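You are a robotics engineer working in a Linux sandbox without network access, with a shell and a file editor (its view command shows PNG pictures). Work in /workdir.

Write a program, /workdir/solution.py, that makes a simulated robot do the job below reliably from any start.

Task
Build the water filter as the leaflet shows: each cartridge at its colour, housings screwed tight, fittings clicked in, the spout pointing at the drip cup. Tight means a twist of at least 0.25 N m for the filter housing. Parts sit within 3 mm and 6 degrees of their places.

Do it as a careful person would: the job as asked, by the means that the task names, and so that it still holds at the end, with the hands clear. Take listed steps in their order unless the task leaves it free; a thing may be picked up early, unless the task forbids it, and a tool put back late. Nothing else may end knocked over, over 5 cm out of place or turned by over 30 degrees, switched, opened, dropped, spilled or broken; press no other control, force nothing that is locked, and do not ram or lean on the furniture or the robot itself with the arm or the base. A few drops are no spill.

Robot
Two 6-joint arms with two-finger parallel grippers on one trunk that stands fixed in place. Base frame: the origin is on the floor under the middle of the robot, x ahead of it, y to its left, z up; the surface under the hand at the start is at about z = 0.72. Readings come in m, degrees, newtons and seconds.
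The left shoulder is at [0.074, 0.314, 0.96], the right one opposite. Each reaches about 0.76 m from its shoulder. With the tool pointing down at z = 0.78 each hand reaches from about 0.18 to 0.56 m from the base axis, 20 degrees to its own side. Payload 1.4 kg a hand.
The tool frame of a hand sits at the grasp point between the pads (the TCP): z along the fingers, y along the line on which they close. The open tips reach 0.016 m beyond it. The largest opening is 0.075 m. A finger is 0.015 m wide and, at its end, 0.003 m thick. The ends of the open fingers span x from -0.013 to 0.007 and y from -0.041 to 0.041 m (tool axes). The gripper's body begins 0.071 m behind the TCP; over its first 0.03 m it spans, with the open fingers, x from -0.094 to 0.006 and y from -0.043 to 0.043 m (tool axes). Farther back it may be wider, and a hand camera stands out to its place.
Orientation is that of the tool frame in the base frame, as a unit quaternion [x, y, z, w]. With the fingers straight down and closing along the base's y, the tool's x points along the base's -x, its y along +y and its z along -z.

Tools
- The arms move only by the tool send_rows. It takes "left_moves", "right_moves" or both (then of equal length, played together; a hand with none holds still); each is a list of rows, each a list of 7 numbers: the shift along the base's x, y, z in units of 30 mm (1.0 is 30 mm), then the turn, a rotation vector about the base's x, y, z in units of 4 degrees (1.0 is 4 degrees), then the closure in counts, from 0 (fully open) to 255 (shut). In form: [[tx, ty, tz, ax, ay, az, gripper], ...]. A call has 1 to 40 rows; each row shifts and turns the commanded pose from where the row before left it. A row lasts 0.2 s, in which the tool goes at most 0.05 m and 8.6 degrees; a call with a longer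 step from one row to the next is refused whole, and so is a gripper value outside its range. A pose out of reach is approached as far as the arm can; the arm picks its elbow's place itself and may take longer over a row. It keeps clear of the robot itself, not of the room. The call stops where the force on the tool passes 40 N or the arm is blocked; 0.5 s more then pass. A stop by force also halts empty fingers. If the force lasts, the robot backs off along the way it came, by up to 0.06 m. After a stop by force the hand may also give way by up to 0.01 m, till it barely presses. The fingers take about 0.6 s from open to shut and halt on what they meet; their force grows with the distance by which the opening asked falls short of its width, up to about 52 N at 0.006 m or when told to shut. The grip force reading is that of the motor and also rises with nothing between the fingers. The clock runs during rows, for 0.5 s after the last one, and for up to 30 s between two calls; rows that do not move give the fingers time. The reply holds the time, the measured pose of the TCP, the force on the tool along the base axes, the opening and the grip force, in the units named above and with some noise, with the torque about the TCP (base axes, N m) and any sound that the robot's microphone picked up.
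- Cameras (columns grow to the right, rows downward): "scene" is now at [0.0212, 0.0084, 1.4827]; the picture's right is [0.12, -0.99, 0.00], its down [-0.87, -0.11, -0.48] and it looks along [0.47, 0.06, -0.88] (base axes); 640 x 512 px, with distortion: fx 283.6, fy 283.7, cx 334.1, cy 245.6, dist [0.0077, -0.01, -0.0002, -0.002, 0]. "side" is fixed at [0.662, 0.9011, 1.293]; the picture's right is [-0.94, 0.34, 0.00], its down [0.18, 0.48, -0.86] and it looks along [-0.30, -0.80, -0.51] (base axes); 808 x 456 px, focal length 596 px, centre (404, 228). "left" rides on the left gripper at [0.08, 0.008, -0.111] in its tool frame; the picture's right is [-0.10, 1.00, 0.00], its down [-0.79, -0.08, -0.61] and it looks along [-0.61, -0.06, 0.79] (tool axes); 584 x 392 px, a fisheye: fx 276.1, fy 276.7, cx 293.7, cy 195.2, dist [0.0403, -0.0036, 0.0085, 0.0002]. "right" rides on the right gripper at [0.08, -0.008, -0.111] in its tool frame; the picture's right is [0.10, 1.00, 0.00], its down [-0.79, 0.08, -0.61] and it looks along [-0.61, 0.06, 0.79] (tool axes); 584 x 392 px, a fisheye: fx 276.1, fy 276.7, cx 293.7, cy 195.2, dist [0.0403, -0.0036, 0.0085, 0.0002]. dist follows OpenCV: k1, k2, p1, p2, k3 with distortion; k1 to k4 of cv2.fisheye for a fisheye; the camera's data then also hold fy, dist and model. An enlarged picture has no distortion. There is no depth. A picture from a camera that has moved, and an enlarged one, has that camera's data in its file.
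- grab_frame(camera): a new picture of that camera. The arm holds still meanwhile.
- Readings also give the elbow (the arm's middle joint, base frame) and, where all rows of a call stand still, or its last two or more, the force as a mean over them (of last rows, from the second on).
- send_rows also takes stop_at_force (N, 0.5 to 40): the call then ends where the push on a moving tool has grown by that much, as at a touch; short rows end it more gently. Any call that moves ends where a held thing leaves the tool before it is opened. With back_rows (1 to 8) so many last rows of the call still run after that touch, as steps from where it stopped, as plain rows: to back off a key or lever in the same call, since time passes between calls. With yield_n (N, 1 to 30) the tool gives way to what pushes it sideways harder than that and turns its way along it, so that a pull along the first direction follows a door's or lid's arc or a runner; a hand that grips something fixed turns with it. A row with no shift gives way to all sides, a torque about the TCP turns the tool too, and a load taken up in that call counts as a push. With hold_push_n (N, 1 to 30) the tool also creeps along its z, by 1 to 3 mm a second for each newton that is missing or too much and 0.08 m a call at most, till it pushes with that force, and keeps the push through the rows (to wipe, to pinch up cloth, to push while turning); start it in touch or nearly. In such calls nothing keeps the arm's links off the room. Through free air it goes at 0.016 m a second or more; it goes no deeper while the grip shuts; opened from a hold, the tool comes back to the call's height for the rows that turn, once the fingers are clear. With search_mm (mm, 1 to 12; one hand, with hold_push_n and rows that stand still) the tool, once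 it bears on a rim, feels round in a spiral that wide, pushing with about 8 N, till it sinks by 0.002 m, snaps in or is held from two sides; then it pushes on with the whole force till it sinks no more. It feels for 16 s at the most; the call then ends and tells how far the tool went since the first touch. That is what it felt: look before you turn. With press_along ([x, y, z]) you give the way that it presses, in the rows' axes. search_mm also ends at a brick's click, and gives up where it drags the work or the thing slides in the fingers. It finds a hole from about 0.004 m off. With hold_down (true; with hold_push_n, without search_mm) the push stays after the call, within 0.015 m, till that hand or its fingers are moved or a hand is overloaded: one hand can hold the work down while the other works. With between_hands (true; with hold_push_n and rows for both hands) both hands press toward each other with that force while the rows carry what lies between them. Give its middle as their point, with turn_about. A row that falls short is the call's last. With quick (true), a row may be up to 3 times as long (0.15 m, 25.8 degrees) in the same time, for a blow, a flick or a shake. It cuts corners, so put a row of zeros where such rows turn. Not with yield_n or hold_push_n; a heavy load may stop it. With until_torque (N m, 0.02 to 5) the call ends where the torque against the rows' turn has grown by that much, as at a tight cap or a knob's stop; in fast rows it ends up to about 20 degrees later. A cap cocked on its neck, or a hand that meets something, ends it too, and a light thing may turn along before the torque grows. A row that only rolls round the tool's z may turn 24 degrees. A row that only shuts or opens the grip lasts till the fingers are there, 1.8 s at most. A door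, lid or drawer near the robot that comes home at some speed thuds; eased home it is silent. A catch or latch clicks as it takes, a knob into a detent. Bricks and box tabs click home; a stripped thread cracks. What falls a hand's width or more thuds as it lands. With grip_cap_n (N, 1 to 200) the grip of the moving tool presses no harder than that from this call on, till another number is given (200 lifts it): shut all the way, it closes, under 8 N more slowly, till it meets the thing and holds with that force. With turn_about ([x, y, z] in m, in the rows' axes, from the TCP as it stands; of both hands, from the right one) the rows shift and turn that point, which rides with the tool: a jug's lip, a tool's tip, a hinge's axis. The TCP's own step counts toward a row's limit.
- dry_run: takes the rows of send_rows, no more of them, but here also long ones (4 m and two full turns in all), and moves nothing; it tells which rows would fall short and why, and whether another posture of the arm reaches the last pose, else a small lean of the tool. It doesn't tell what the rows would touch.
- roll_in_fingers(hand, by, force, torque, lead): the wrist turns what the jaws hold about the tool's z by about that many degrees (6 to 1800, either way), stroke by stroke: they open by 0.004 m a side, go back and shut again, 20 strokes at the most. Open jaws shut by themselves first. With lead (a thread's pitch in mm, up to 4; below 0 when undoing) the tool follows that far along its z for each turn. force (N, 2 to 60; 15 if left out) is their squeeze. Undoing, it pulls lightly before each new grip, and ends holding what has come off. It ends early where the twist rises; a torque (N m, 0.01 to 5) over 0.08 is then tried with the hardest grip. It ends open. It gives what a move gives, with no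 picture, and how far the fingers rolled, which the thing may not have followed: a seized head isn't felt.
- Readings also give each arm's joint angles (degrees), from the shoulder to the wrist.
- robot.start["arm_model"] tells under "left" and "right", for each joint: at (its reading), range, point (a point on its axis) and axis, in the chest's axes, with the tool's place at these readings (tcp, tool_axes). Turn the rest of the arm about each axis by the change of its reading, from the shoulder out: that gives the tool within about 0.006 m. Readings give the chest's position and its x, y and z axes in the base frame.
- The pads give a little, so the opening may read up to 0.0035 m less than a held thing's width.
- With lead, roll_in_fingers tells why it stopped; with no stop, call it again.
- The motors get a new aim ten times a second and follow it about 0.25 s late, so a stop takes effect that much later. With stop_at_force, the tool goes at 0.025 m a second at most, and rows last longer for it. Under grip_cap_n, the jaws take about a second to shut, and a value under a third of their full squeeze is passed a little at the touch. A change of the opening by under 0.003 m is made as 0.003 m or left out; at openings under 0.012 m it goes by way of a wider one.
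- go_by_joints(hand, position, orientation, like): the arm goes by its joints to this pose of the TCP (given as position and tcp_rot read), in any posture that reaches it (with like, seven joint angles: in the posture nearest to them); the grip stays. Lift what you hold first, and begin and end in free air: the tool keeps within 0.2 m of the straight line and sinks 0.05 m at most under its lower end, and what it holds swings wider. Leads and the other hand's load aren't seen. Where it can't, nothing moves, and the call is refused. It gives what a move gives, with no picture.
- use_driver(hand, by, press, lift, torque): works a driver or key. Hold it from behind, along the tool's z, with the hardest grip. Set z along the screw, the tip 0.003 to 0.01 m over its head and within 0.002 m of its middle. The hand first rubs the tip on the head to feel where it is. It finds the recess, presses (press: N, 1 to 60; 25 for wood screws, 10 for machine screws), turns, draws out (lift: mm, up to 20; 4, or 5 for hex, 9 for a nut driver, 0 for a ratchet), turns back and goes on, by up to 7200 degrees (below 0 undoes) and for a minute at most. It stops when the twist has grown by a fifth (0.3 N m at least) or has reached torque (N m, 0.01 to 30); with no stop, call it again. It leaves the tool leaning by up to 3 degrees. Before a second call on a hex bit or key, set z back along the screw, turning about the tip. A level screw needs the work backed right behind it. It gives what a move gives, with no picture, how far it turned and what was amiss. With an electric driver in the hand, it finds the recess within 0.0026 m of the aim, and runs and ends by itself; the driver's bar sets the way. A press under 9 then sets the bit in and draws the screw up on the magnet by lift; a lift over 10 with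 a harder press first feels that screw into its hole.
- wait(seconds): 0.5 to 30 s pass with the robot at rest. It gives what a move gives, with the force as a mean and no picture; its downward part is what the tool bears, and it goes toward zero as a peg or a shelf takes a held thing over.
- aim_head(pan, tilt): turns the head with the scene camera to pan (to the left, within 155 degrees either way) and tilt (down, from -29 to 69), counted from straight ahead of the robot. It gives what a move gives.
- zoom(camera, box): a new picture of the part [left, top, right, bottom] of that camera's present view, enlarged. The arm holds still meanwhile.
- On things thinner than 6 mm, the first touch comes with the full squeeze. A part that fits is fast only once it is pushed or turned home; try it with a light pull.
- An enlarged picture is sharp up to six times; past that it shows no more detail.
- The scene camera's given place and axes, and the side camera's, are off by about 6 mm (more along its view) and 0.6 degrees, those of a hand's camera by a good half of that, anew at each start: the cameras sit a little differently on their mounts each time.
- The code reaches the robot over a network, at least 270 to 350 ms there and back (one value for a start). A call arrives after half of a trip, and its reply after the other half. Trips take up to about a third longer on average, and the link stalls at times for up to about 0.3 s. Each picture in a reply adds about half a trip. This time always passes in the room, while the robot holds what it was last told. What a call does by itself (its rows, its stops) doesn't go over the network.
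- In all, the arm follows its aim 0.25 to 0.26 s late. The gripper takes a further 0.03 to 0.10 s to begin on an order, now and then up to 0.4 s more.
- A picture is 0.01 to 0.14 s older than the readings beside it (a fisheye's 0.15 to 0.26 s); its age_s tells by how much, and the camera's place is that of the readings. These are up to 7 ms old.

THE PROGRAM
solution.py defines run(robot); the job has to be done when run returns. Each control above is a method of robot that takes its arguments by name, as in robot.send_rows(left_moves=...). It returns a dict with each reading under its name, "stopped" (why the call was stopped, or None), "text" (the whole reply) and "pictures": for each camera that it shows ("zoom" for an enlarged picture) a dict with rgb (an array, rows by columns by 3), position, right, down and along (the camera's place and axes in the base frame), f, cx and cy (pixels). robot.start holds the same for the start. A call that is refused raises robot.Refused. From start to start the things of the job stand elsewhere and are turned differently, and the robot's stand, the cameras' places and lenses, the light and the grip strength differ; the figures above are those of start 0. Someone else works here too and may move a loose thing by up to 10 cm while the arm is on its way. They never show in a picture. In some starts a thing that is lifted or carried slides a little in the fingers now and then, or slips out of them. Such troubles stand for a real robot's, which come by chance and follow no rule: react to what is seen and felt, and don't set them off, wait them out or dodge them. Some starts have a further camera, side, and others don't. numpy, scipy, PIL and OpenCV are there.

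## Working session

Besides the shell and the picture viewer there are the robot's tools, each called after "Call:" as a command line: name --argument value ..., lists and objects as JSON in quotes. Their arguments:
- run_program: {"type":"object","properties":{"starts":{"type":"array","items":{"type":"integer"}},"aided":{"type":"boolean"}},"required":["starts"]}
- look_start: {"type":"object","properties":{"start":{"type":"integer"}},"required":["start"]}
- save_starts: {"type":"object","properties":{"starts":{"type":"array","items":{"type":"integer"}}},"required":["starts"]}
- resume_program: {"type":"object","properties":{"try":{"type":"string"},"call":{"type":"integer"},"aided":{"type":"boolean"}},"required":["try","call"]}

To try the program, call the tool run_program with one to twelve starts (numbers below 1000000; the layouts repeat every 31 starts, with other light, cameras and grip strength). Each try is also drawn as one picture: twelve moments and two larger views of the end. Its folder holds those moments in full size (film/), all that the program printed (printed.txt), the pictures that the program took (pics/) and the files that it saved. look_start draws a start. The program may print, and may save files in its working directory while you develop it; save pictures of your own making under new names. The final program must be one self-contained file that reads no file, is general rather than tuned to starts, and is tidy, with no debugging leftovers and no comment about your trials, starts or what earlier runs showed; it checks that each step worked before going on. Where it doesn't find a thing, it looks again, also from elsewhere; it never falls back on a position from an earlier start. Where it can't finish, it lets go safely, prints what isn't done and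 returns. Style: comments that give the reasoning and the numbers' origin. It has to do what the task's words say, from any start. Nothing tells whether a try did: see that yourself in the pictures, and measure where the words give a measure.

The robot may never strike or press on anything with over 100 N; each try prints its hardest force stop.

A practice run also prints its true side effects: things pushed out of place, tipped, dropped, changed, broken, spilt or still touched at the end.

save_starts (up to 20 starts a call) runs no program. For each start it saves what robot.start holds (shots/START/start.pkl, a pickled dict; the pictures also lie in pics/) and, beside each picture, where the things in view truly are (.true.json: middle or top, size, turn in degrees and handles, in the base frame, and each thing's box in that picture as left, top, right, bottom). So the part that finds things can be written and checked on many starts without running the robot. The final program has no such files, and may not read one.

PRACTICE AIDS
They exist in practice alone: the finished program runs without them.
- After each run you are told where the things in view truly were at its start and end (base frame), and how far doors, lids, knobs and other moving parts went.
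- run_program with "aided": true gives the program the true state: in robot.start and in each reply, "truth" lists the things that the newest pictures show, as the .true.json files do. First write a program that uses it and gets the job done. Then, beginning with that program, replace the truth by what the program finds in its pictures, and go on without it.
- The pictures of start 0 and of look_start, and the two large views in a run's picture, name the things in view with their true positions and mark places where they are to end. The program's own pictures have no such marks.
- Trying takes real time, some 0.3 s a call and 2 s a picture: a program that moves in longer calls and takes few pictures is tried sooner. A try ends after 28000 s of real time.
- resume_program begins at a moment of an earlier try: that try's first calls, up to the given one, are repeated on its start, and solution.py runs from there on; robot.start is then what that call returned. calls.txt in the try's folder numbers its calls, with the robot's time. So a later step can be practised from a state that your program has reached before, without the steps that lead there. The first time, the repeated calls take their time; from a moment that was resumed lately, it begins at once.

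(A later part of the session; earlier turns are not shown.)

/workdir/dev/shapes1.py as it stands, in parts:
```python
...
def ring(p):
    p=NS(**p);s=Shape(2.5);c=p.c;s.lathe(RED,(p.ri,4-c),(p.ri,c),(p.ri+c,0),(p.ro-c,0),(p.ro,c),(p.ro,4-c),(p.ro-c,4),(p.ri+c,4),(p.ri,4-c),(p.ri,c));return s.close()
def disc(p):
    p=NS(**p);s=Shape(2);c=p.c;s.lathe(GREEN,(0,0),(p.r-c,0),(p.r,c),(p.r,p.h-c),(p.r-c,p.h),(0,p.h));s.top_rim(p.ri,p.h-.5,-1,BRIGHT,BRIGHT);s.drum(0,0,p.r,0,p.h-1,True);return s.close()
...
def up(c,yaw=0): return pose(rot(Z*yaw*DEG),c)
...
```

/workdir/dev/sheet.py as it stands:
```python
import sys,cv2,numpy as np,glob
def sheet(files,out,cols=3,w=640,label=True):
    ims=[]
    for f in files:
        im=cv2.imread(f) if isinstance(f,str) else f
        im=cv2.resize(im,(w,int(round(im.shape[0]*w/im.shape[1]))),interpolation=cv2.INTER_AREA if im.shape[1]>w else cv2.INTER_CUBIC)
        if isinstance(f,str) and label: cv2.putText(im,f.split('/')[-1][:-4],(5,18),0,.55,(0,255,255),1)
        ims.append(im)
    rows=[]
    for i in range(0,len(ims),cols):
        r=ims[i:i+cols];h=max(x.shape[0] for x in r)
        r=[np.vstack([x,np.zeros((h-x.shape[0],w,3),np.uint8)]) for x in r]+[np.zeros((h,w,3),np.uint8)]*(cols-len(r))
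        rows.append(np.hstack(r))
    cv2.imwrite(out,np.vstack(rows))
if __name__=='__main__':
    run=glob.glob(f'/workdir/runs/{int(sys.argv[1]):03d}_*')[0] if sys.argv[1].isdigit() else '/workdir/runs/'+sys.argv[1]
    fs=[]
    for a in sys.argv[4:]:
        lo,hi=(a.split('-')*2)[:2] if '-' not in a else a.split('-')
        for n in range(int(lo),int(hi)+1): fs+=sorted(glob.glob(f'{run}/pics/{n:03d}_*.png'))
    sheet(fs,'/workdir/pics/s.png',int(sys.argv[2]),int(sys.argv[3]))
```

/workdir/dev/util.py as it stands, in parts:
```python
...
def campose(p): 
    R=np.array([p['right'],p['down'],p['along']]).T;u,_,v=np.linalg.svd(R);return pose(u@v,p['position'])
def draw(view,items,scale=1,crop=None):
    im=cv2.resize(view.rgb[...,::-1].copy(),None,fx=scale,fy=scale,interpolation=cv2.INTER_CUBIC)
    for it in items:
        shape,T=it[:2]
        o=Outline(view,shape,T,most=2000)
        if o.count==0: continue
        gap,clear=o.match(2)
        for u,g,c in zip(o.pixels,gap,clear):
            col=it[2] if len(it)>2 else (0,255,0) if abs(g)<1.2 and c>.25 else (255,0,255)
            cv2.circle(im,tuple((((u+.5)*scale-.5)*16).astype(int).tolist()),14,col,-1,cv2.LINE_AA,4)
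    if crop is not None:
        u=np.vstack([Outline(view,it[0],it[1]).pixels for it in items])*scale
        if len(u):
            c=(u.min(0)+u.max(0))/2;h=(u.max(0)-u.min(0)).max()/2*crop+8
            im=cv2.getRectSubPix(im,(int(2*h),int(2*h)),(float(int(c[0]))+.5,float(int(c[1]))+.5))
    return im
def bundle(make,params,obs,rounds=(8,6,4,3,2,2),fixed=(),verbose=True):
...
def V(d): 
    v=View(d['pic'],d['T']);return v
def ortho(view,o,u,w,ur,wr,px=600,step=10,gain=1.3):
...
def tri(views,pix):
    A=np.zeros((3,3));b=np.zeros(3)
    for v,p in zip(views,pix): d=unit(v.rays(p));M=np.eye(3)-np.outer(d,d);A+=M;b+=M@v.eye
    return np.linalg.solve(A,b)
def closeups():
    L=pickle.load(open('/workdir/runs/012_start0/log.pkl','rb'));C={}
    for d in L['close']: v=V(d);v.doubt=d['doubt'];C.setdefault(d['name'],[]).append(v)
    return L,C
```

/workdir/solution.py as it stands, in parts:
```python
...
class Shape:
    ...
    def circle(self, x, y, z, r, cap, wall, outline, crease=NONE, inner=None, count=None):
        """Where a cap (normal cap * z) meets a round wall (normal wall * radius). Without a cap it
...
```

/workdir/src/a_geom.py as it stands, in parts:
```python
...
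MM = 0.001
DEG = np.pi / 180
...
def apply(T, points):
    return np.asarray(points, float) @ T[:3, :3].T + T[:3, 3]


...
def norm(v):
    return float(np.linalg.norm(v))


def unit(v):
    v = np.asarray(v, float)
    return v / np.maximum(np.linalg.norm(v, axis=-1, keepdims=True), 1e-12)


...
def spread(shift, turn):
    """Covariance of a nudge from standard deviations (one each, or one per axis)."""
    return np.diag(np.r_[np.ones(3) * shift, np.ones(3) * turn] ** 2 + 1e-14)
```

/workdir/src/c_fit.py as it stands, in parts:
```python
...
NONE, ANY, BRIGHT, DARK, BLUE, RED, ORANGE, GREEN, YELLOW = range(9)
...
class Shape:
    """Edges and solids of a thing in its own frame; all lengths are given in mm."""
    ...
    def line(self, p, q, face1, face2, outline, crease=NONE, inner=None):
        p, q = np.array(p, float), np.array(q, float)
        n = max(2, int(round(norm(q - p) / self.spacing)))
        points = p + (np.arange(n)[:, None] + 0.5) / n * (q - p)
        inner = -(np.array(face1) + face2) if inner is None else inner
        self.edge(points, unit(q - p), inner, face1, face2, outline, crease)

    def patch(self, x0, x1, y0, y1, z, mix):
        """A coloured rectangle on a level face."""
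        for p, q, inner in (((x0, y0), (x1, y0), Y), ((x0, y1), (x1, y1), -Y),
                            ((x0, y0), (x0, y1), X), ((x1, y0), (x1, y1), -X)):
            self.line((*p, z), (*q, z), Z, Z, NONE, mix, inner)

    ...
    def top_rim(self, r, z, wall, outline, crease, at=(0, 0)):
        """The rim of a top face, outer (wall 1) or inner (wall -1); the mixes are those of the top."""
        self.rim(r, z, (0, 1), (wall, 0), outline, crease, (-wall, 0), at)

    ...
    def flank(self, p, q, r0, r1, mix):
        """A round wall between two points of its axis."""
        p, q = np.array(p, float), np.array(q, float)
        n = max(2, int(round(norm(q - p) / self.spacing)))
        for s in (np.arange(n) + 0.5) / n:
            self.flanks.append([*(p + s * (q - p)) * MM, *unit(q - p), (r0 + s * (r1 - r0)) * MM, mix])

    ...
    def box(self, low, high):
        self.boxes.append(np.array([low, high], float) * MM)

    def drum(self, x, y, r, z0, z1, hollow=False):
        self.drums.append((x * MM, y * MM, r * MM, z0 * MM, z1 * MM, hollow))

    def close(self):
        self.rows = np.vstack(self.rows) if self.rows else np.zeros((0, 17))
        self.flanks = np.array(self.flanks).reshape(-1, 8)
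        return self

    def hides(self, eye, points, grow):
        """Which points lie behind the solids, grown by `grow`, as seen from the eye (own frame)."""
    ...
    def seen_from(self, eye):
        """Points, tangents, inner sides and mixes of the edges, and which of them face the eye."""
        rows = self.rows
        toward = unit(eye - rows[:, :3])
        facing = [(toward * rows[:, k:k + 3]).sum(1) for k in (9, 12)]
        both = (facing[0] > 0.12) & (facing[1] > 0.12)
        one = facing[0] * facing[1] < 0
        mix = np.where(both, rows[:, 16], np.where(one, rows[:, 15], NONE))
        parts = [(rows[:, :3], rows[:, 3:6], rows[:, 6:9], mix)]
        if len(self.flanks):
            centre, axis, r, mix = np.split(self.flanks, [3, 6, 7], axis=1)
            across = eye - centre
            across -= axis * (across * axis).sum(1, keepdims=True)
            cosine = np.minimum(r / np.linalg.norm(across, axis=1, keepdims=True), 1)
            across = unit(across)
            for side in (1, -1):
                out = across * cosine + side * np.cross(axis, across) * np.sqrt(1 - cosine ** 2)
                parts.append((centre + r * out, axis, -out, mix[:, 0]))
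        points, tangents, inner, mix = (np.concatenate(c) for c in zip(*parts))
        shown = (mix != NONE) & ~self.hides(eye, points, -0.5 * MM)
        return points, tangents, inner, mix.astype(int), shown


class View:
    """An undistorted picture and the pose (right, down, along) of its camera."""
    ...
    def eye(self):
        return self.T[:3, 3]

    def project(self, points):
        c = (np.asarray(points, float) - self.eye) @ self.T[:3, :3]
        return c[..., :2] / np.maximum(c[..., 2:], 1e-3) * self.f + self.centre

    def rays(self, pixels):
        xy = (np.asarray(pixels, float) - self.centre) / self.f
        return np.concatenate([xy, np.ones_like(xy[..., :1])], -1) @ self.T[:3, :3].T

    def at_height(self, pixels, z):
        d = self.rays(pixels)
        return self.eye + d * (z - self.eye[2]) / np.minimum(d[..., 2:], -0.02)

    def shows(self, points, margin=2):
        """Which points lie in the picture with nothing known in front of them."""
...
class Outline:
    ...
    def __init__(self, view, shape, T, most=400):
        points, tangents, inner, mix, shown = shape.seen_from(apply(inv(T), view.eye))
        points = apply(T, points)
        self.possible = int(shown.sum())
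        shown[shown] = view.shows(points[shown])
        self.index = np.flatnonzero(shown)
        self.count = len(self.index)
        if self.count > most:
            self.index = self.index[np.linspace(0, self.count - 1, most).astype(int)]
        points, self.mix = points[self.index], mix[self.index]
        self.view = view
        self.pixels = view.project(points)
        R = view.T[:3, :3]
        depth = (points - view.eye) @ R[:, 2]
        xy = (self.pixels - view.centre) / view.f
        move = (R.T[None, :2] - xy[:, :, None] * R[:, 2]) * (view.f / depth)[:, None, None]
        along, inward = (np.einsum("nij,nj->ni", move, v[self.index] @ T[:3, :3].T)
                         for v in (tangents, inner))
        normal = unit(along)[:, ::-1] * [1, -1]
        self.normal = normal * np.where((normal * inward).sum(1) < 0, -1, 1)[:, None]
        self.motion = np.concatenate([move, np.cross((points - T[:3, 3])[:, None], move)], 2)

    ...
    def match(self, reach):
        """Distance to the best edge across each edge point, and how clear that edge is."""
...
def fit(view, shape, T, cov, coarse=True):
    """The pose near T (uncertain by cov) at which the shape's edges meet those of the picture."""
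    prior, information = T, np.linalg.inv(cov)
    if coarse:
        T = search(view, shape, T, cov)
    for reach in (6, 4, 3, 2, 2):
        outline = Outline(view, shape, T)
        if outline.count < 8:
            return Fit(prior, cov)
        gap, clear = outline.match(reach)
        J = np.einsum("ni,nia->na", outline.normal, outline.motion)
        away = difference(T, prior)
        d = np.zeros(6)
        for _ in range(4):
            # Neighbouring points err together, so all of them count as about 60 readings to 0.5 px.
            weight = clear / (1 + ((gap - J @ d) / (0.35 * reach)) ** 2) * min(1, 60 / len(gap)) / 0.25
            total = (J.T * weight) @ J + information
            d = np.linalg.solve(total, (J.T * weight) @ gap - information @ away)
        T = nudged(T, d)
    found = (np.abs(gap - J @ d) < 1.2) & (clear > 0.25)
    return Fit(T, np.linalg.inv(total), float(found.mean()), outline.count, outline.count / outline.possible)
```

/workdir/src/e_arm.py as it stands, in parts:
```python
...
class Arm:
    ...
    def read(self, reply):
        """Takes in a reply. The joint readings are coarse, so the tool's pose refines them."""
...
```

View /workdir/pics/s.png

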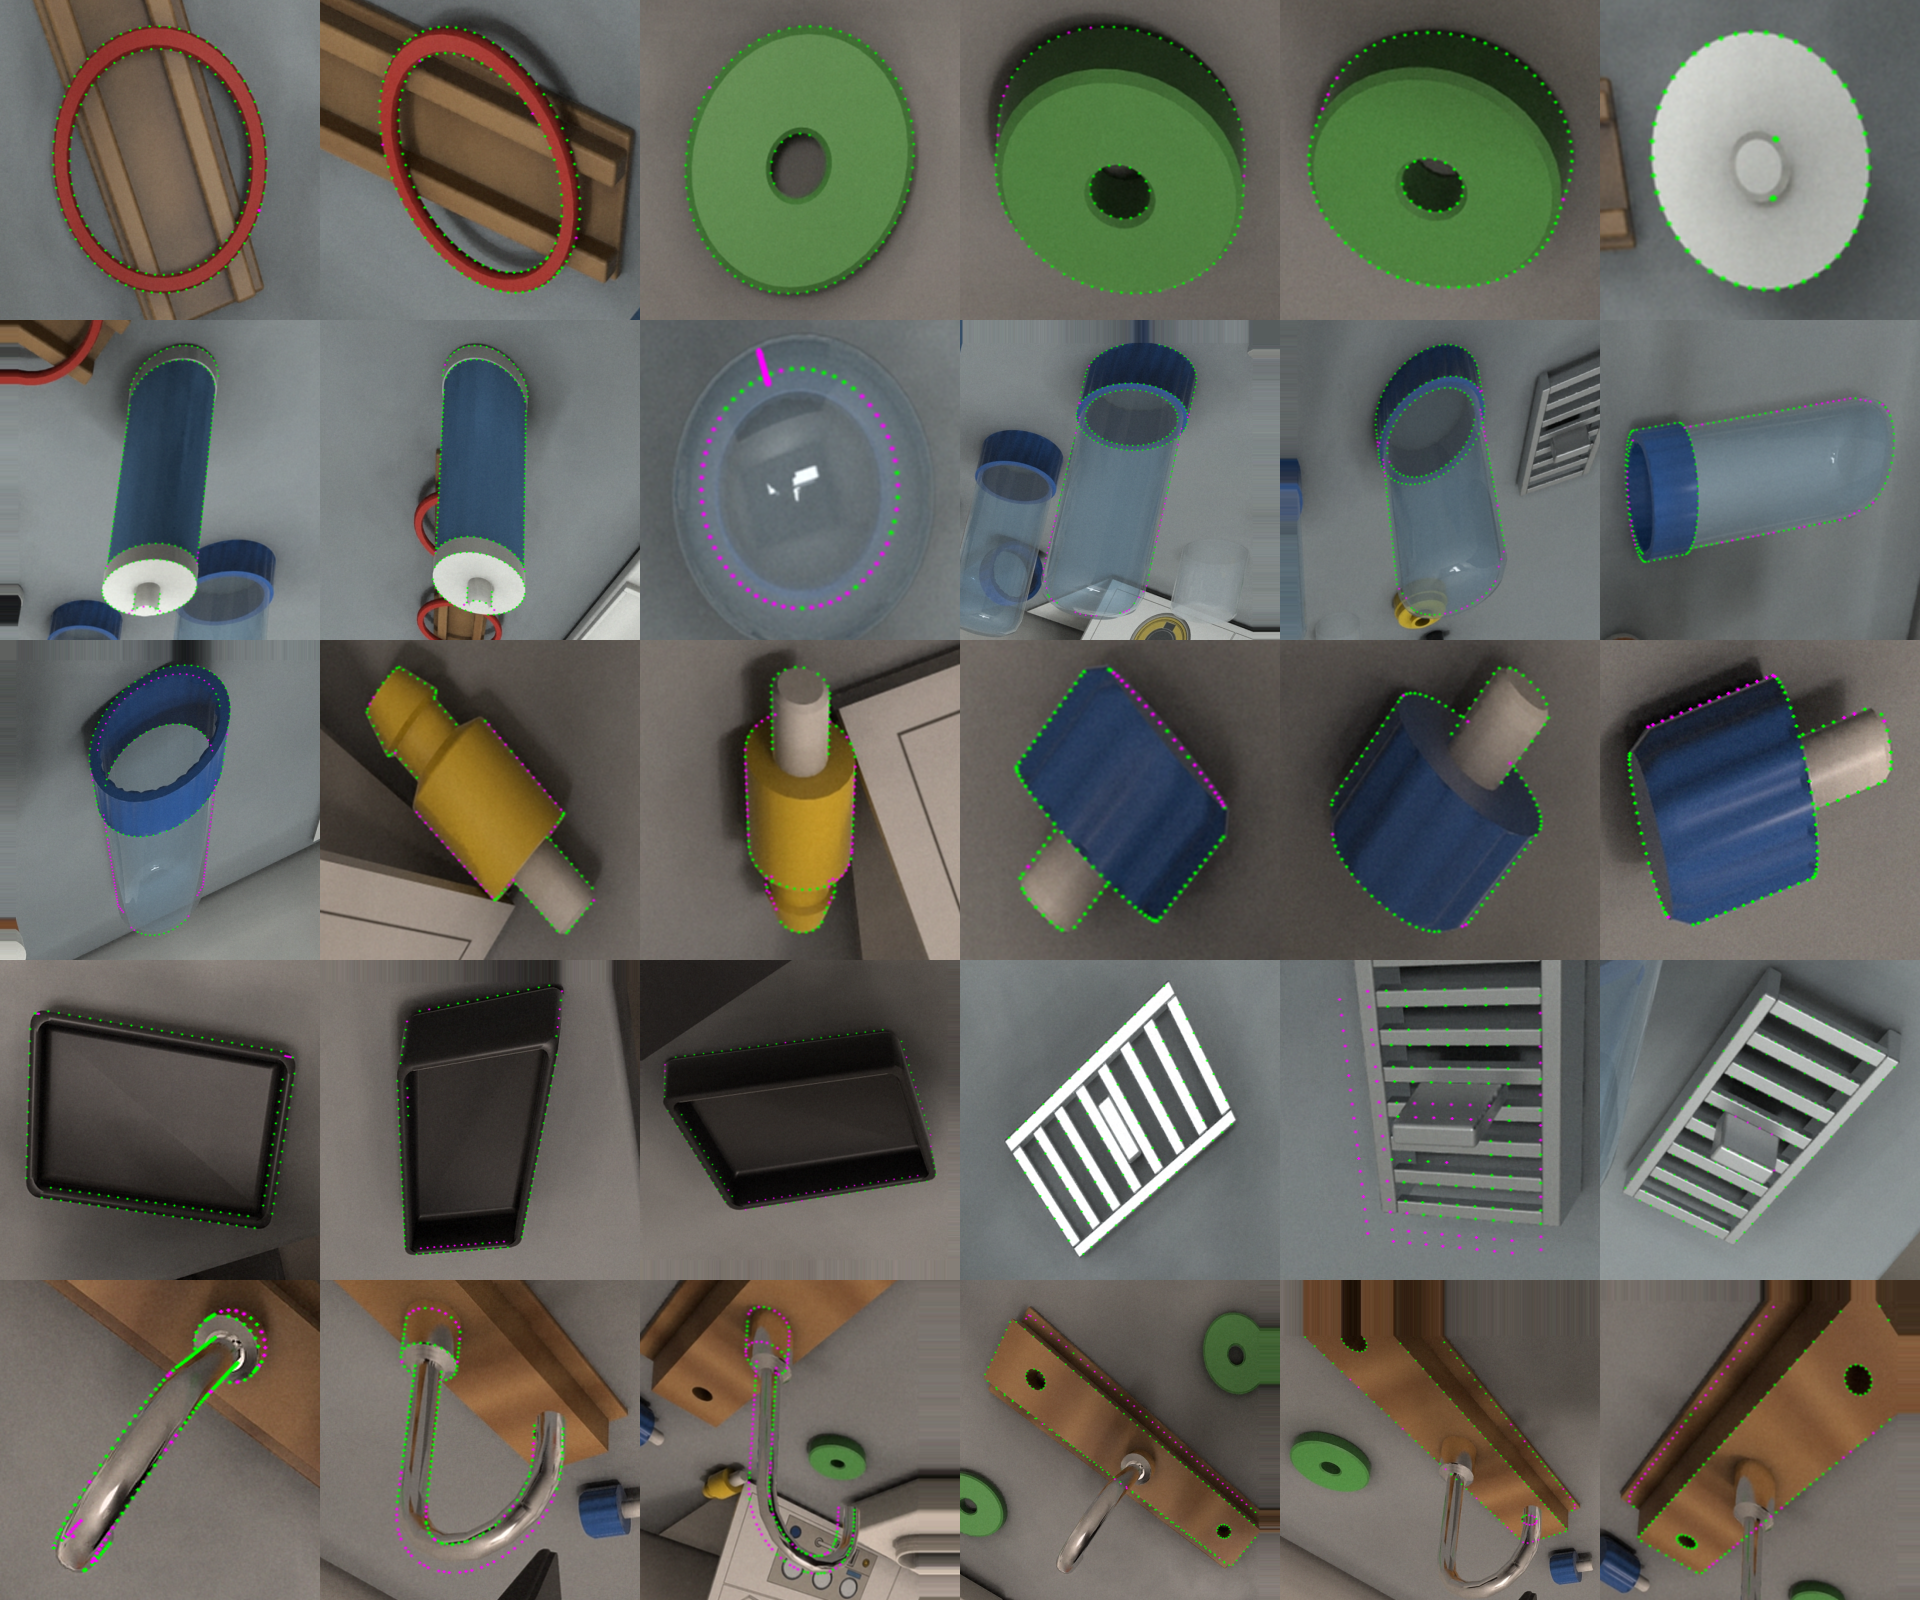

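```bash
cd /workdir && python3 - <<'E'
p='src/c_fit.py';t=open(p).read()
t=t.replace('''        shown = (mix != NONE) & ~self.hides(eye, points, -0.5 * MM)
''','''        end_on = np.abs((unit(points - eye) * tangents).sum(1)) > 0.95
        shown = (mix != NONE) & ~end_on & ~self.hides(eye, points, -0.5 * MM)
''')
t=t.replace('''        self.motion = np.concatenate([move,''','''        # The shapes are good to about 0.2 mm, which is more than a pixel in a close view.
        self.grain = max(1.0, 0.2 * MM * view.f / np.median(depth)) if self.count else 1.0
        self.motion = np.concatenate([move,''')
t=t.replace('''        gap, clear = outline.match(reach)
        J = np''','''        reach *= outline.grain
        gap, clear = outline.match(reach)
        J = np''')
t=t.replace("* min(1, 60 / len(gap)) / 0.25\n","* min(1, 60 / len(gap))\n            weight /= (0.5 * outline.grain) ** 2\n")
t=t.replace("(np.abs(gap - J @ d) < 1.2) &","(np.abs(gap - J @ d) < 1.2 * outline.grain) &")
open(p,'w').write(t)
p='dev/util.py';t=open(p).read()
t=t.replace("gap,clear=o.match(2)","gap,clear=o.match(2*o.grain)").replace("if abs(g)<1.2 and","if abs(g)<1.2*o.grain and")
open(p,'w').write(t)
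E
cat > /tmp/a.py <<'E'
import sys;sys.path[:0]=['/workdir/dev']
from shapes1 import *
D=disc(dict(r=23,h=10,c=.9,ri=5.6));Rg=ring(dict(ri=24.4,ro=28.55,c=.85))
rows=[];rhs=[];zs=[]
for f in glob.glob('runs/012_*/log.pkl'):
    L=pickle.load(open(f,'rb'));B=L['base']
    for d in L['views']:
        v=V(d)
        for t in L['truth']:
            if 'disc' in t['name']: S,z,h=D,.72,.005
            elif 'ring' in t['name']: S,z,h=Rg,.732,.002
            else: continue
            T=up([*t['centre'][:2],z])
            if not v.shows(T[None,:3,3],40)[0]: continue
            r=fit(v,S,T,spread(3*MM,.3*DEG))
            if r.support<.85 or r.share<.95: continue
            c=apply(r.T,[0,0,h]);ray=unit(c-v.eye);M=np.eye(3)-np.outer(ray,ray)
            rows.append(M@B[:3,:3]);rhs.append(M@(c-apply(T,[0,0,h])));zs.append(((r.T[2,3]-z)/MM,S is D,norm(c-v.eye)))
A=np.vstack(rows);b=np.concatenate(rhs);x=np.linalg.lstsq(A,b)[0];print(len(rows),x/MM,np.std(b-A@x)/MM)
zs=np.array(zs)
for k in (0,1): print(zs[zs[:,1]==k].mean(0),zs[zs[:,1]==k].std(0))
E
python3 /tmp/a.py
```

```text
276 [ 0.195 -0.814 -0.739] 1.207103220982716
[-1.551  0.     0.446] [0.758 0.    0.06 ]
[-5.869  1.     0.498] [1.411 0.    0.083]
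```

```bash
cd /workdir && cat > /tmp/a.py <<'E'
import sys;sys.path[:0]=['/workdir/dev']
from shapes1 import *
def base(p):
    p=NS(**p);s=Shape()
    for x,mix in zip((-88,0,88),(BLUE,DARK,ORANGE)):
        s.patch(x-p.lw,x+p.lw,p.l0,p.l1,p.lz,mix)
        s.top_rim(p.ci,p.ct,-1,BRIGHT,BRIGHT,(x,30));s.top_rim(p.co,p.ct,1,NONE,BRIGHT,(x,30));s.top_rim(p.pr,p.pt,1,NONE,BRIGHT,(x,30))
        s.flank((x,30,48),(x,30,57),p.pf,p.pf,ANY)
        s.drum(x,30,21.5,36,53,True);s.drum(x,30,4.5,36,58.5)
    for x,top,bore in ((-p.sx,p.st,p.sb),(p.mx,p.mt,p.mb),(p.sx,p.st,p.sb)):
        s.top_rim(bore,top,-1,BRIGHT,BRIGHT,(x,p.sy));s.top_rim(p.so,top,1,ANY,BRIGHT,(x,p.sy));s.flank((x,p.sy,17),(x,p.sy,top),p.so,p.so,DARK);s.drum(x,p.sy,10.7,14,top)
    for k in (1,-1):
        s.line((p.fx+k*p.fa,-72,p.fz),(p.fx+k*p.fa,-28,p.fz),Z,-k*X,BRIGHT,BRIGHT,k*X);s.line((-73,p.fy+k*p.fb,p.fz),(0,p.fy+k*p.fb,p.fz),Z,-k*Y,BRIGHT,BRIGHT,k*Y)
    s.spacing=8
    s.line((-135,p.by,p.dz),(135,p.by,p.dz),Z,Y,BRIGHT)
    s.line((-135,p.fr,p.bz),(135,p.fr,p.bz),-Z,-Y,BRIGHT)
    for k in (1,-1):
        s.line((k*p.bx,-15,p.dz),(k*p.bx,75,p.dz),Z,k*X,BRIGHT);s.line((k*p.bx,-75,p.sz),(k*p.bx,-25,p.sz),Z,k*X,BRIGHT);s.line((k*p.bx,-75,p.bz),(k*p.bx,75,p.bz),-Z,k*X,BRIGHT)
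    s.box((-139,-20,1),(139,79,35.5));s.box((-139,-79,1),(139,0,13));return s.close()
p=dict(lw=23.9,l0=-16.3,l1=-3.5,lz=36,ci=20.95,co=23,ct=53,pr=3.5,pt=60,pf=5,sx=112,st=31.5,sb=5.4,mx=45,mt=43.5,mb=6.4,sy=-50,so=10.9,fx=-36.5,fa=40,fy=-50,fb=25.5,fz=18,by=79,dz=35.4,fr=-79.5,bz=1,bx=139.2,sz=13)
obs=[]
for f in sorted(glob.glob('runs/012_*/log.pkl')):
    L=pickle.load(open(f,'rb'))
    for d in L['calib'][::4]: obs.append([V(d),d['base'],spread(5*MM,1*DEG)])
L,C=closeups()
for v in C['frame']:
    for _ in range(2): obs.append([v,fit(v,base(p),L['base'],v.doubt*2).T,spread(5*MM,1*DEG)])
q=bundle(base,p,obs,rounds=(4,3,3,2,2),fixed=('lz',))
sheet([draw(o[0],[(base(q),o[1])],1.5,1.02) for o in (obs[1],obs[8],obs[15],obs[-1],obs[-3],obs[-5])],'pics/s.png',3,620)
E
python3 /tmp/a.py
```

```text
4 0.829 0.55 
3 0.905 0.54 
3 0.91 0.58 
2 0.913 0.65 {'lw': 23.82, 'l0': -16.41, 'l1': -3.74, 'lz': 36, 'ci': 20.81, 'co': 24.08, 'ct': 52.7, 'pr': 3.64, 'pt': 59.88, 'pf': 4.98, 'sx': 112.02, 'st': 31.56, 'sb': 5.16, 'mx': 44.97, 'mt': 43.59, 'mb': 6.16, 'sy': -50.06, 'so': 10.83, 'fx': -37.02, 'fa': 40.15, 'fy': -50.6, 'fb': 25.6, 'fz': 18.41, 'by': 79.53, 'dz': 33.67, 'fr': -79.72, 'bz': 4.36, 'bx': 139.7, 'sz': 12.66}
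2 0.912 0.63 {'lw': 23.82, 'l0': -16.41, 'l1': -3.74, 'lz': 36, 'ci': 20.81, 'co': 24.08, 'ct': 52.7, 'pr': 3.64, 'pt': 59.88, 'pf': 4.99, 'sx': 112.02, 'st': 31.55, 'sb': 5.16, 'mx': 44.98, 'mt': 43.57, 'mb': 6.14, 'sy': -50.05, 'so': 10.82, 'fx': -37.03, 'fa': 40.15, 'fy': -50.6, 'fb': 25.6, 'fz': 18.41, 'by': 79.55, 'dz': 33.63, 'fr': -79.72, 'bz': 4.36, 'bx': 139.7, 'sz': 12.65}
```

View /workdir/pics/s.png

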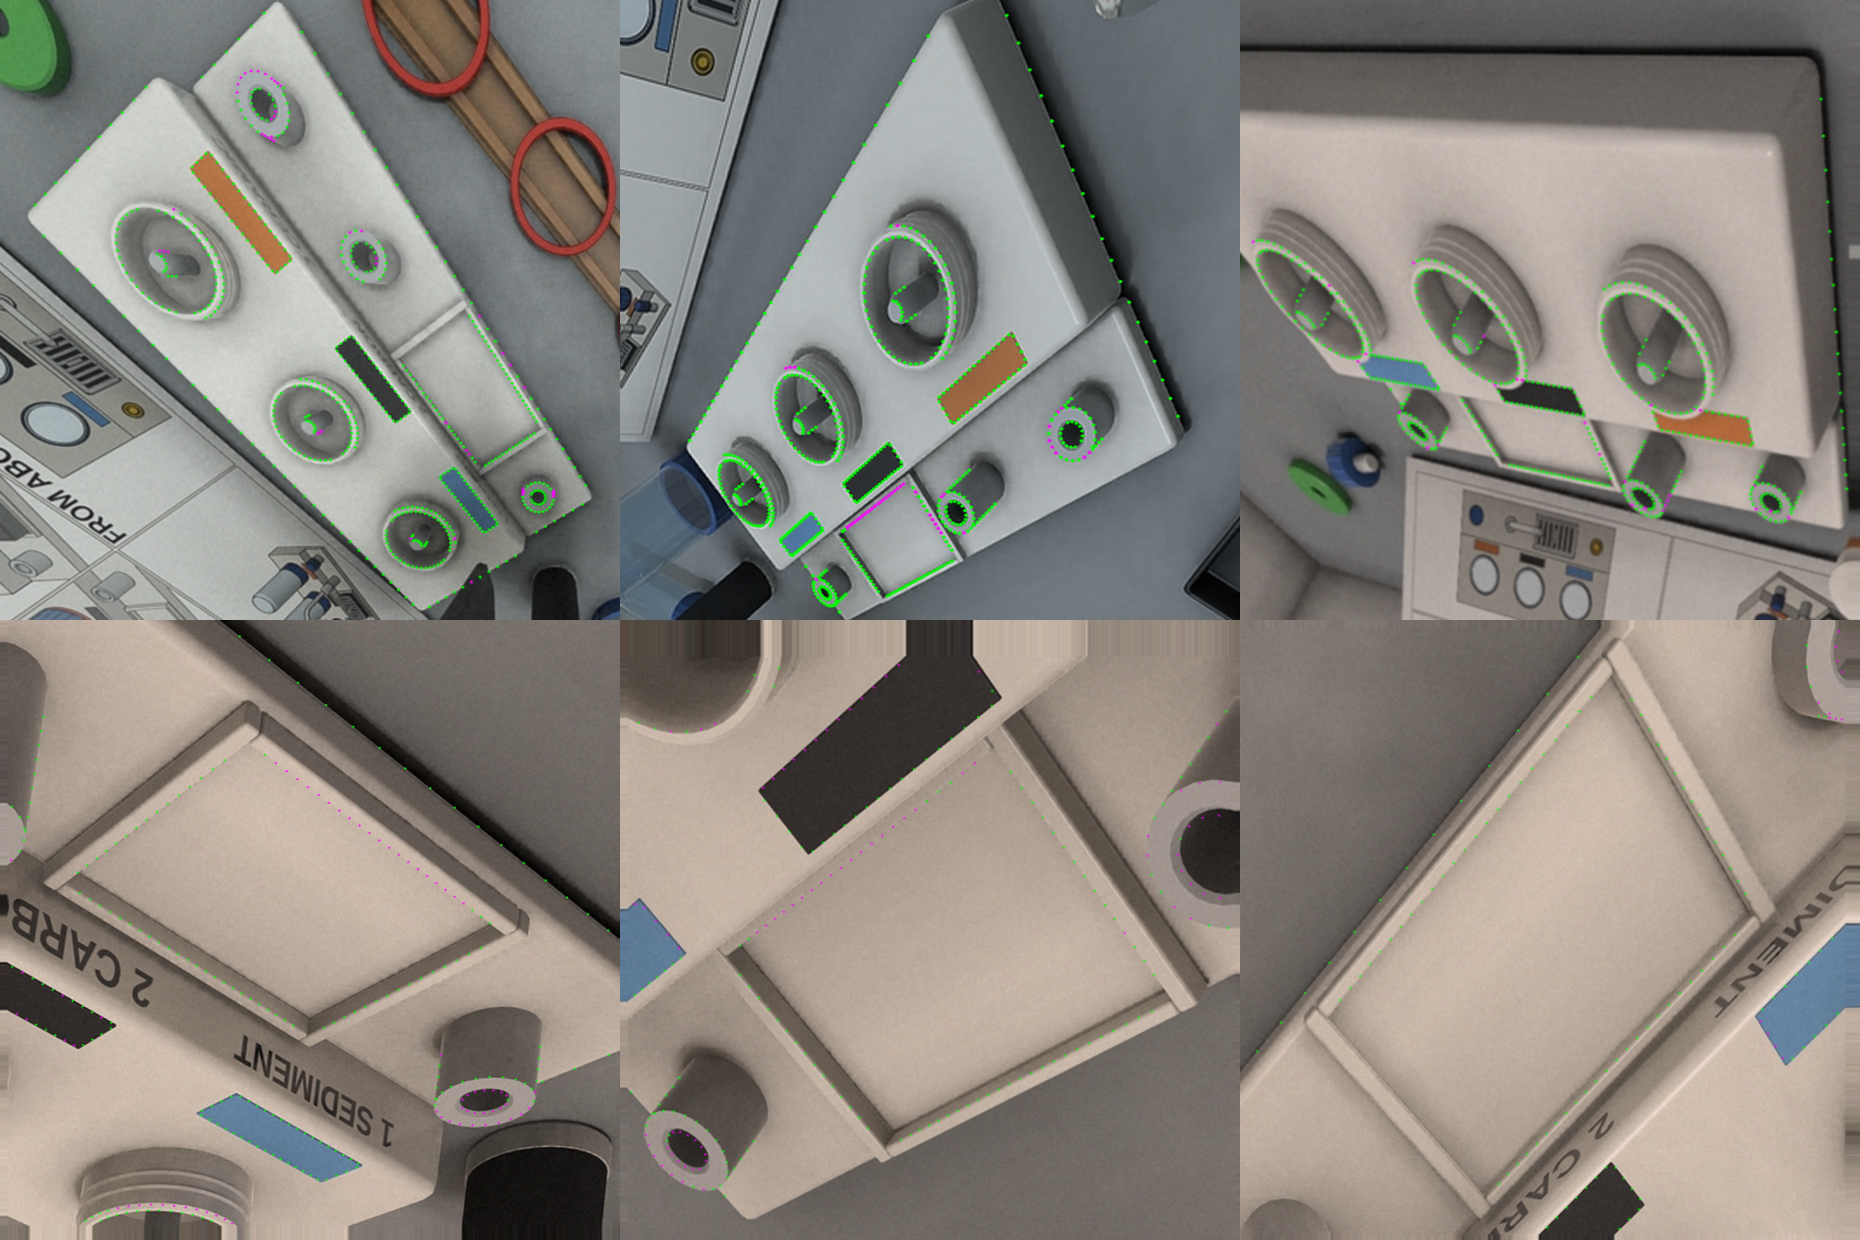

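```bash
cd /workdir && cat > /tmp/a.py <<'E'
import sys;sys.path[:0]=['/workdir/dev']
from shapes1 import *
def mosaic(L,z=.72,px=2.2):
    xs=np.arange(.85,.08,-px*MM);ys=np.arange(1.0,-.65,-px*MM);P=np.stack(np.broadcast_arrays(xs[:,None],ys[None],z),-1)
    out=np.zeros(P.shape[:2]+(3,),np.uint8);best=np.full(P.shape[:2],-1.)
    for d in L['views']:
        v=V(d);u=v.project(P).astype(np.float32);ray=unit(v.eye-P)
        c=(P-v.eye)@v.T[:3,:3];ok=(u>1).all(-1)&(u<582).all(-1)&(c[...,1]/c[...,2]<-.13)&(c[...,2]>0)
        w=np.where(ok,ray[...,2],-1);im=cv2.remap(v.rgb[...,::-1].copy(),u,None,cv2.INTER_LINEAR);m=w>best;out[m]=im[m];best[m]=w[m]
    for x in np.arange(.1,.85,.1): r=int((.85-x)/px/MM);out[r,::4]=255;cv2.putText(out,'%.1f'%x,(0,r),0,.35,(0,255,255))
    for y in np.arange(-.6,1,.1): r=int((1-y)/px/MM);out[::4,r]=255;cv2.putText(out,'%.1f'%y,(r-10,10),0,.35,(0,255,255))
    return out
ims=[mosaic(pickle.load(open(f'runs/012_start{s}/log.pkl','rb'))) for s in (0,1,3,9,12,15,16,23)]
sheet(ims,'pics/s.png',2,900)
L=pickle.load(open('runs/012_start9/log.pkl','rb'));W=[V(d) for d in L['views']];S=584/380
print(W[18].at_height(np.array([340,130])*S,.72),W[19].at_height(np.array([375,91])*S,.72),W[8].at_height(np.array([[266,97],[299,205]])*S,.72))
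print(tri([W[18],W[16]],np.array([[350,357],[355,345]])*S),tri([W[17],W[19]],np.array([[312,345],[360,380]])*S))
E
python3 /tmp/a.py
```

```text
[ 0.599 -0.283  0.72 ] [0.573 0.136 0.72 ] [[0.563 0.137 0.72 ]
 [0.749 0.155 0.72 ]]
[ 0.477 -0.256  1.018] [ 0.371 -0.18   1.048]
```

View /workdir/pics/s.png

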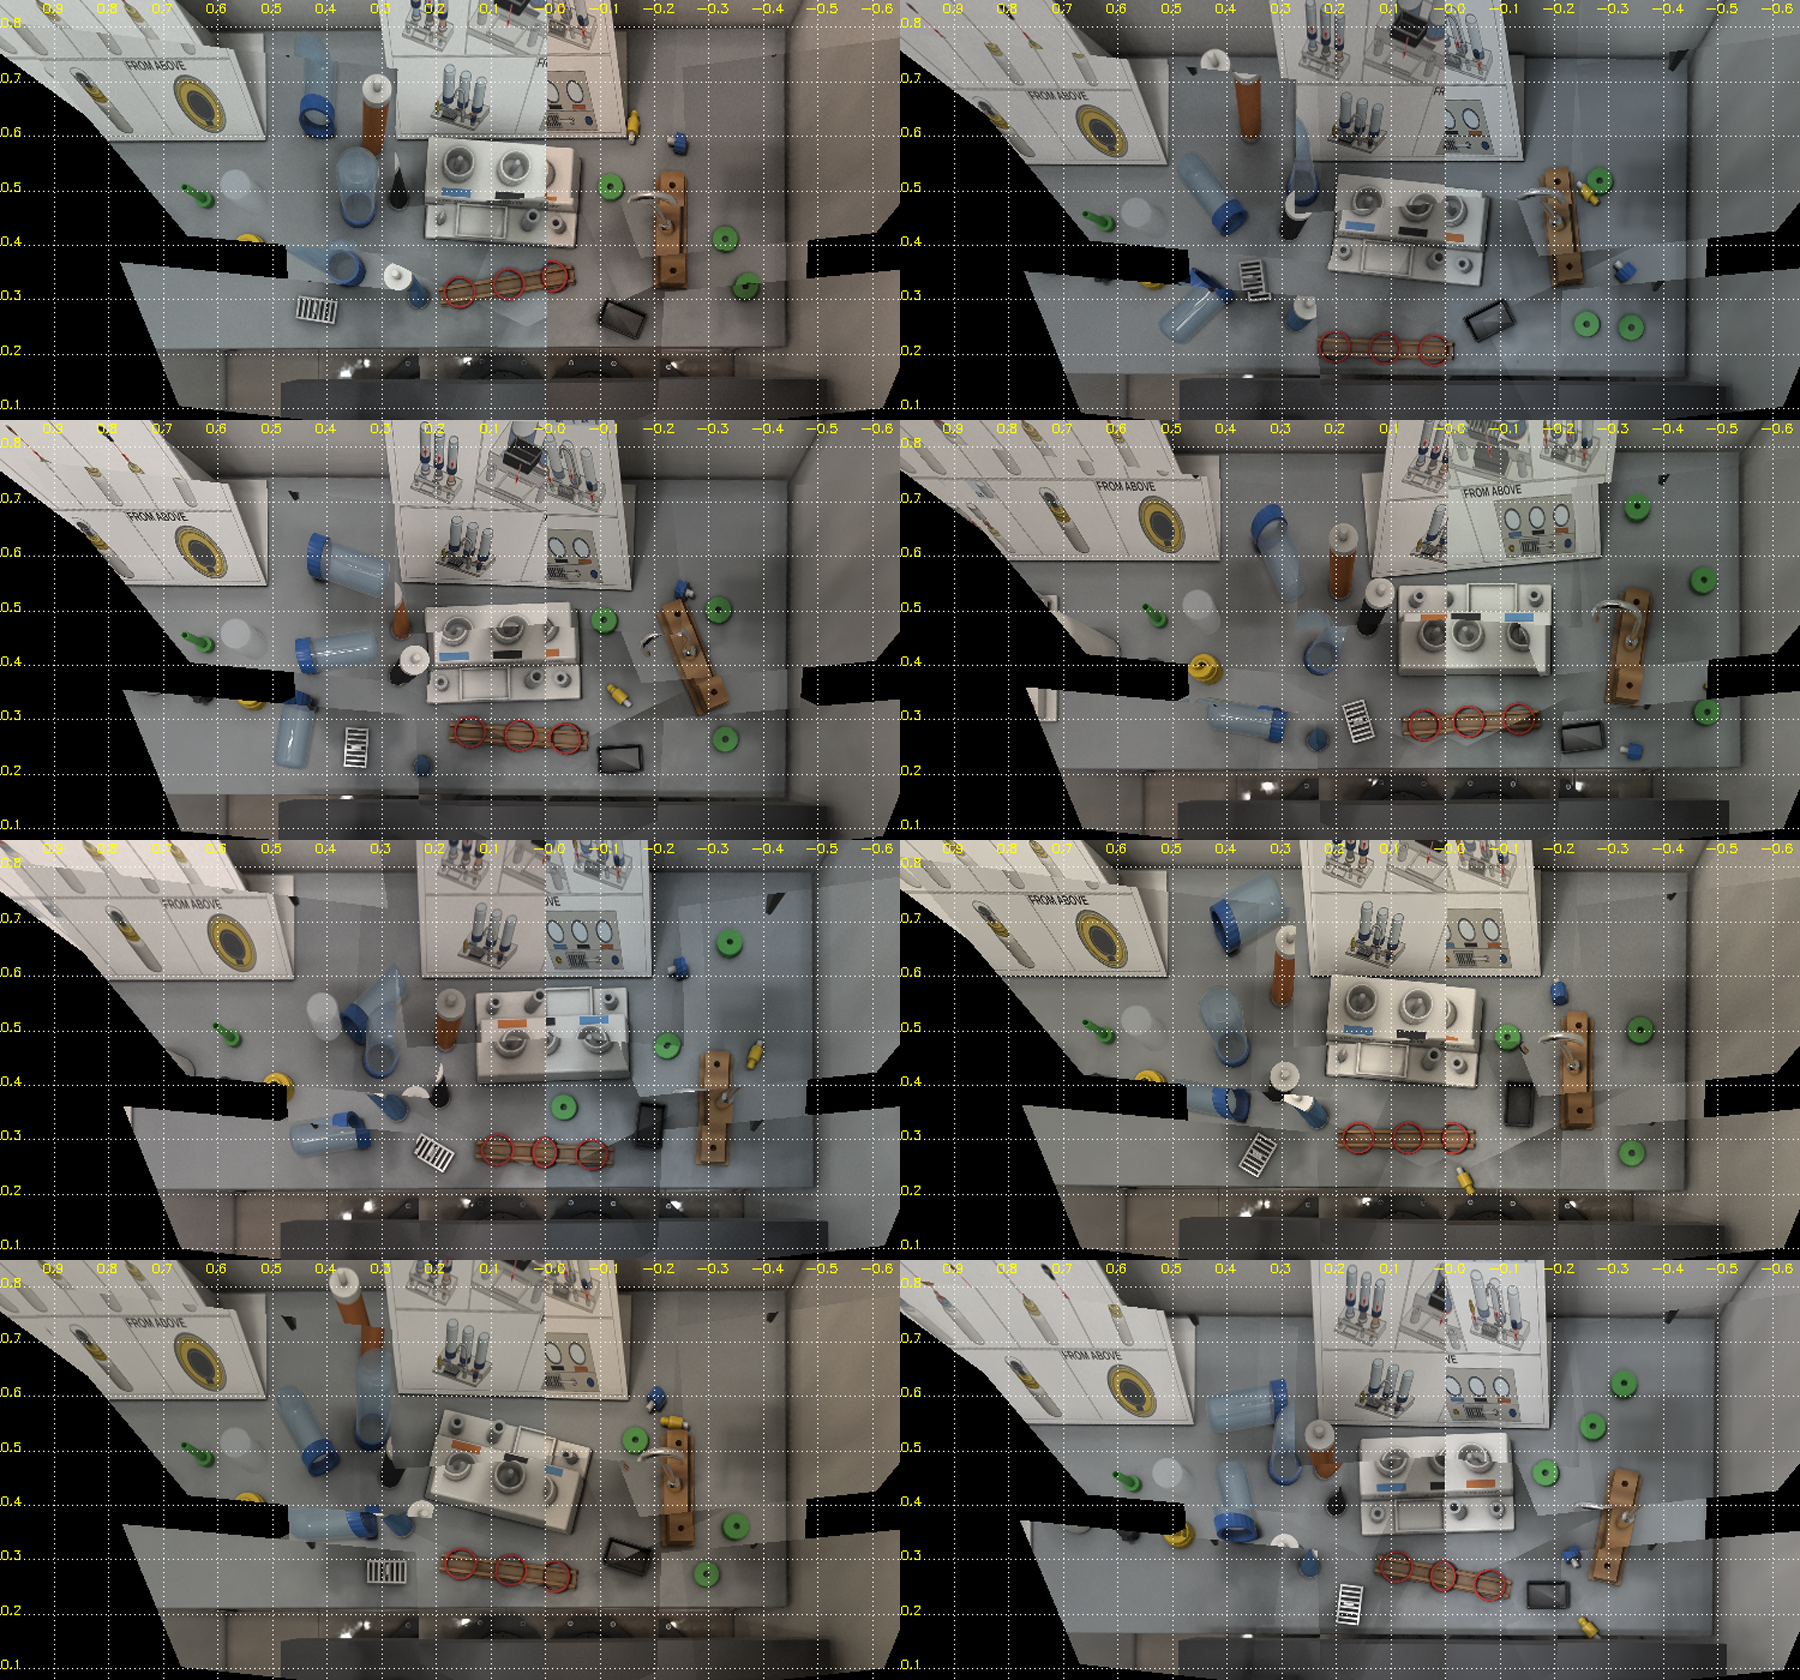

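```bash
cd /workdir && cat > /tmp/a.py <<'E'
import sys;sys.path[:0]=['/workdir/dev']
from shapes1 import *
L=pickle.load(open('runs/012_start0/log.pkl','rb'))
p=L['start']['scene'];v=View(p,campose(p));ps=L['start']['side'];w=View(ps,campose(ps))
def wire(v,segs,sc=1.6):
    im=cv2.resize(v.rgb[...,::-1].copy(),None,fx=sc,fy=sc);im=(255*(im/255.)**.7).astype(np.uint8)
    for a,b,c in segs:
        u=v.project(np.linspace(a,b,40))
        for x in u: cv2.circle(im,tuple(int(k) for k in (x+.5)*sc),1,c,-1)
    return im
for z in (.72,.8,.85,.88,.9): print(z,v.at_height(np.array([[100,427],[583,496],[137,293],[565,355]]),z)[:,:2].round(3).tolist())
for x in (.65,.7,.75,.78): 
    r=v.rays(np.array([[274,93],[426,106]]));print(x,(v.eye+r*(x-v.eye[0])/r[:,:1]).round(3).tolist())
segs=[]
for z,c in((.8,(0,255,0)),(.85,(0,255,255)),(.9,(0,0,255))):
    P=v.at_height(np.array([[137,293],[565,355],[583,496]]),z);segs+=[(P[0],P[1],c),(P[1],P[2],c)]
sheet([wire(v,[]),wire(w,segs)],'pics/s.png',2,950)
E
python3 /tmp/a.py
```

```text
0.72 [[-0.1, 0.528], [-0.089, -0.525], [0.212, 0.588], [0.192, -0.56]]
0.8 [[-0.087, 0.473], [-0.077, -0.469], [0.192, 0.527], [0.174, -0.5]]
0.85 [[-0.079, 0.439], [-0.07, -0.434], [0.18, 0.489], [0.163, -0.463]]
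0.88 [[-0.074, 0.419], [-0.066, -0.413], [0.172, 0.466], [0.156, -0.441]]
0.9 [[-0.071, 0.405], [-0.063, -0.399], [0.167, 0.451], [0.151, -0.426]]
0.65 [[0.65, 0.233, 1.055], [0.65, -0.132, 1.053]]
0.7 [[0.7, 0.251, 1.021], [0.7, -0.143, 1.018]]
0.75 [[0.75, 0.269, 0.987], [0.75, -0.154, 0.984]]
0.78 [[0.78, 0.279, 0.967], [0.78, -0.161, 0.964]]
```

View /workdir/pics/s.png

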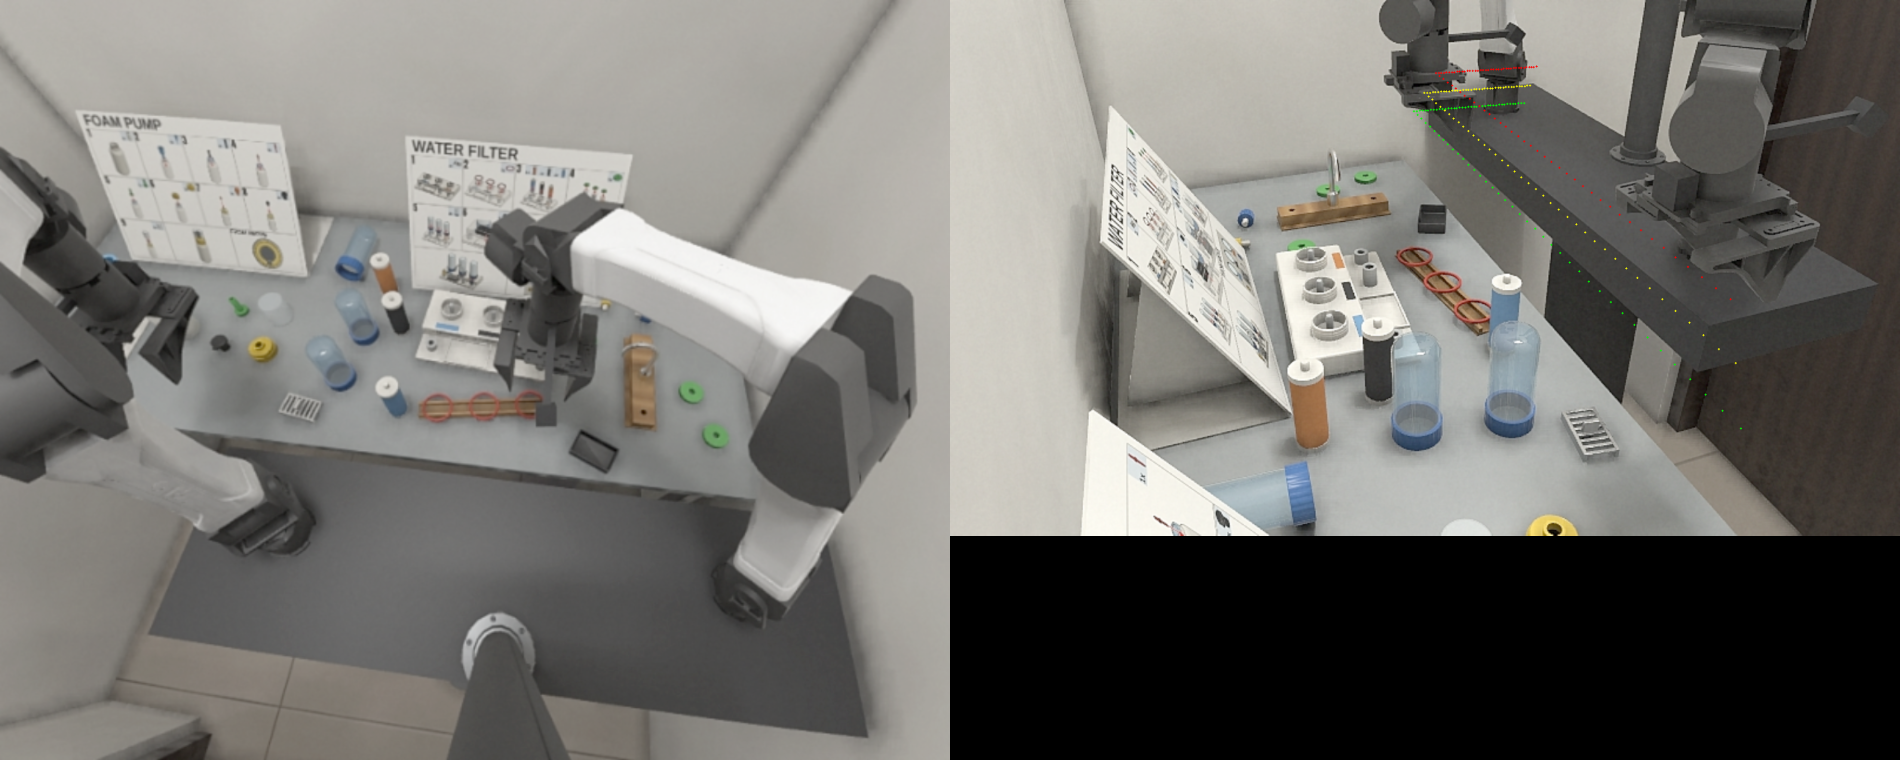

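```bash
cd /workdir
cat > /tmp/a.py <<'E'
import sys;sys.path[:0]=['/workdir/dev']
from shapes1 import *
ims=[]
L=pickle.load(open('runs/012_start2/log.pkl','rb'))
for d in L['fingers'][:2]+L['fingers'][5:]:
    v=V(d);T=d['tcp'];o=d['opening'];print(o)
    ims.append(ortho(v,apply(T,[.006,0,0]),T[:3,1],T[:3,2],(-70,70),(-70,70),gain=2.2))
d=L['fingers'][0];v=V(d);T=d['tcp']
for s in (1,-1): ims.append(ortho(v,apply(T,[0,s*.0375,0]),T[:3,0],T[:3,2],(-60,30),(-60,30),gain=2.2,step=5))
ims.append((255*(d['pic']['rgb'][...,::-1]/255.)**.45).astype(np.uint8))
sheet(ims,'pics/s.png',3,600)
E
python3 /tmp/a.py
```

```text
0.075
0.0304
0.075
```

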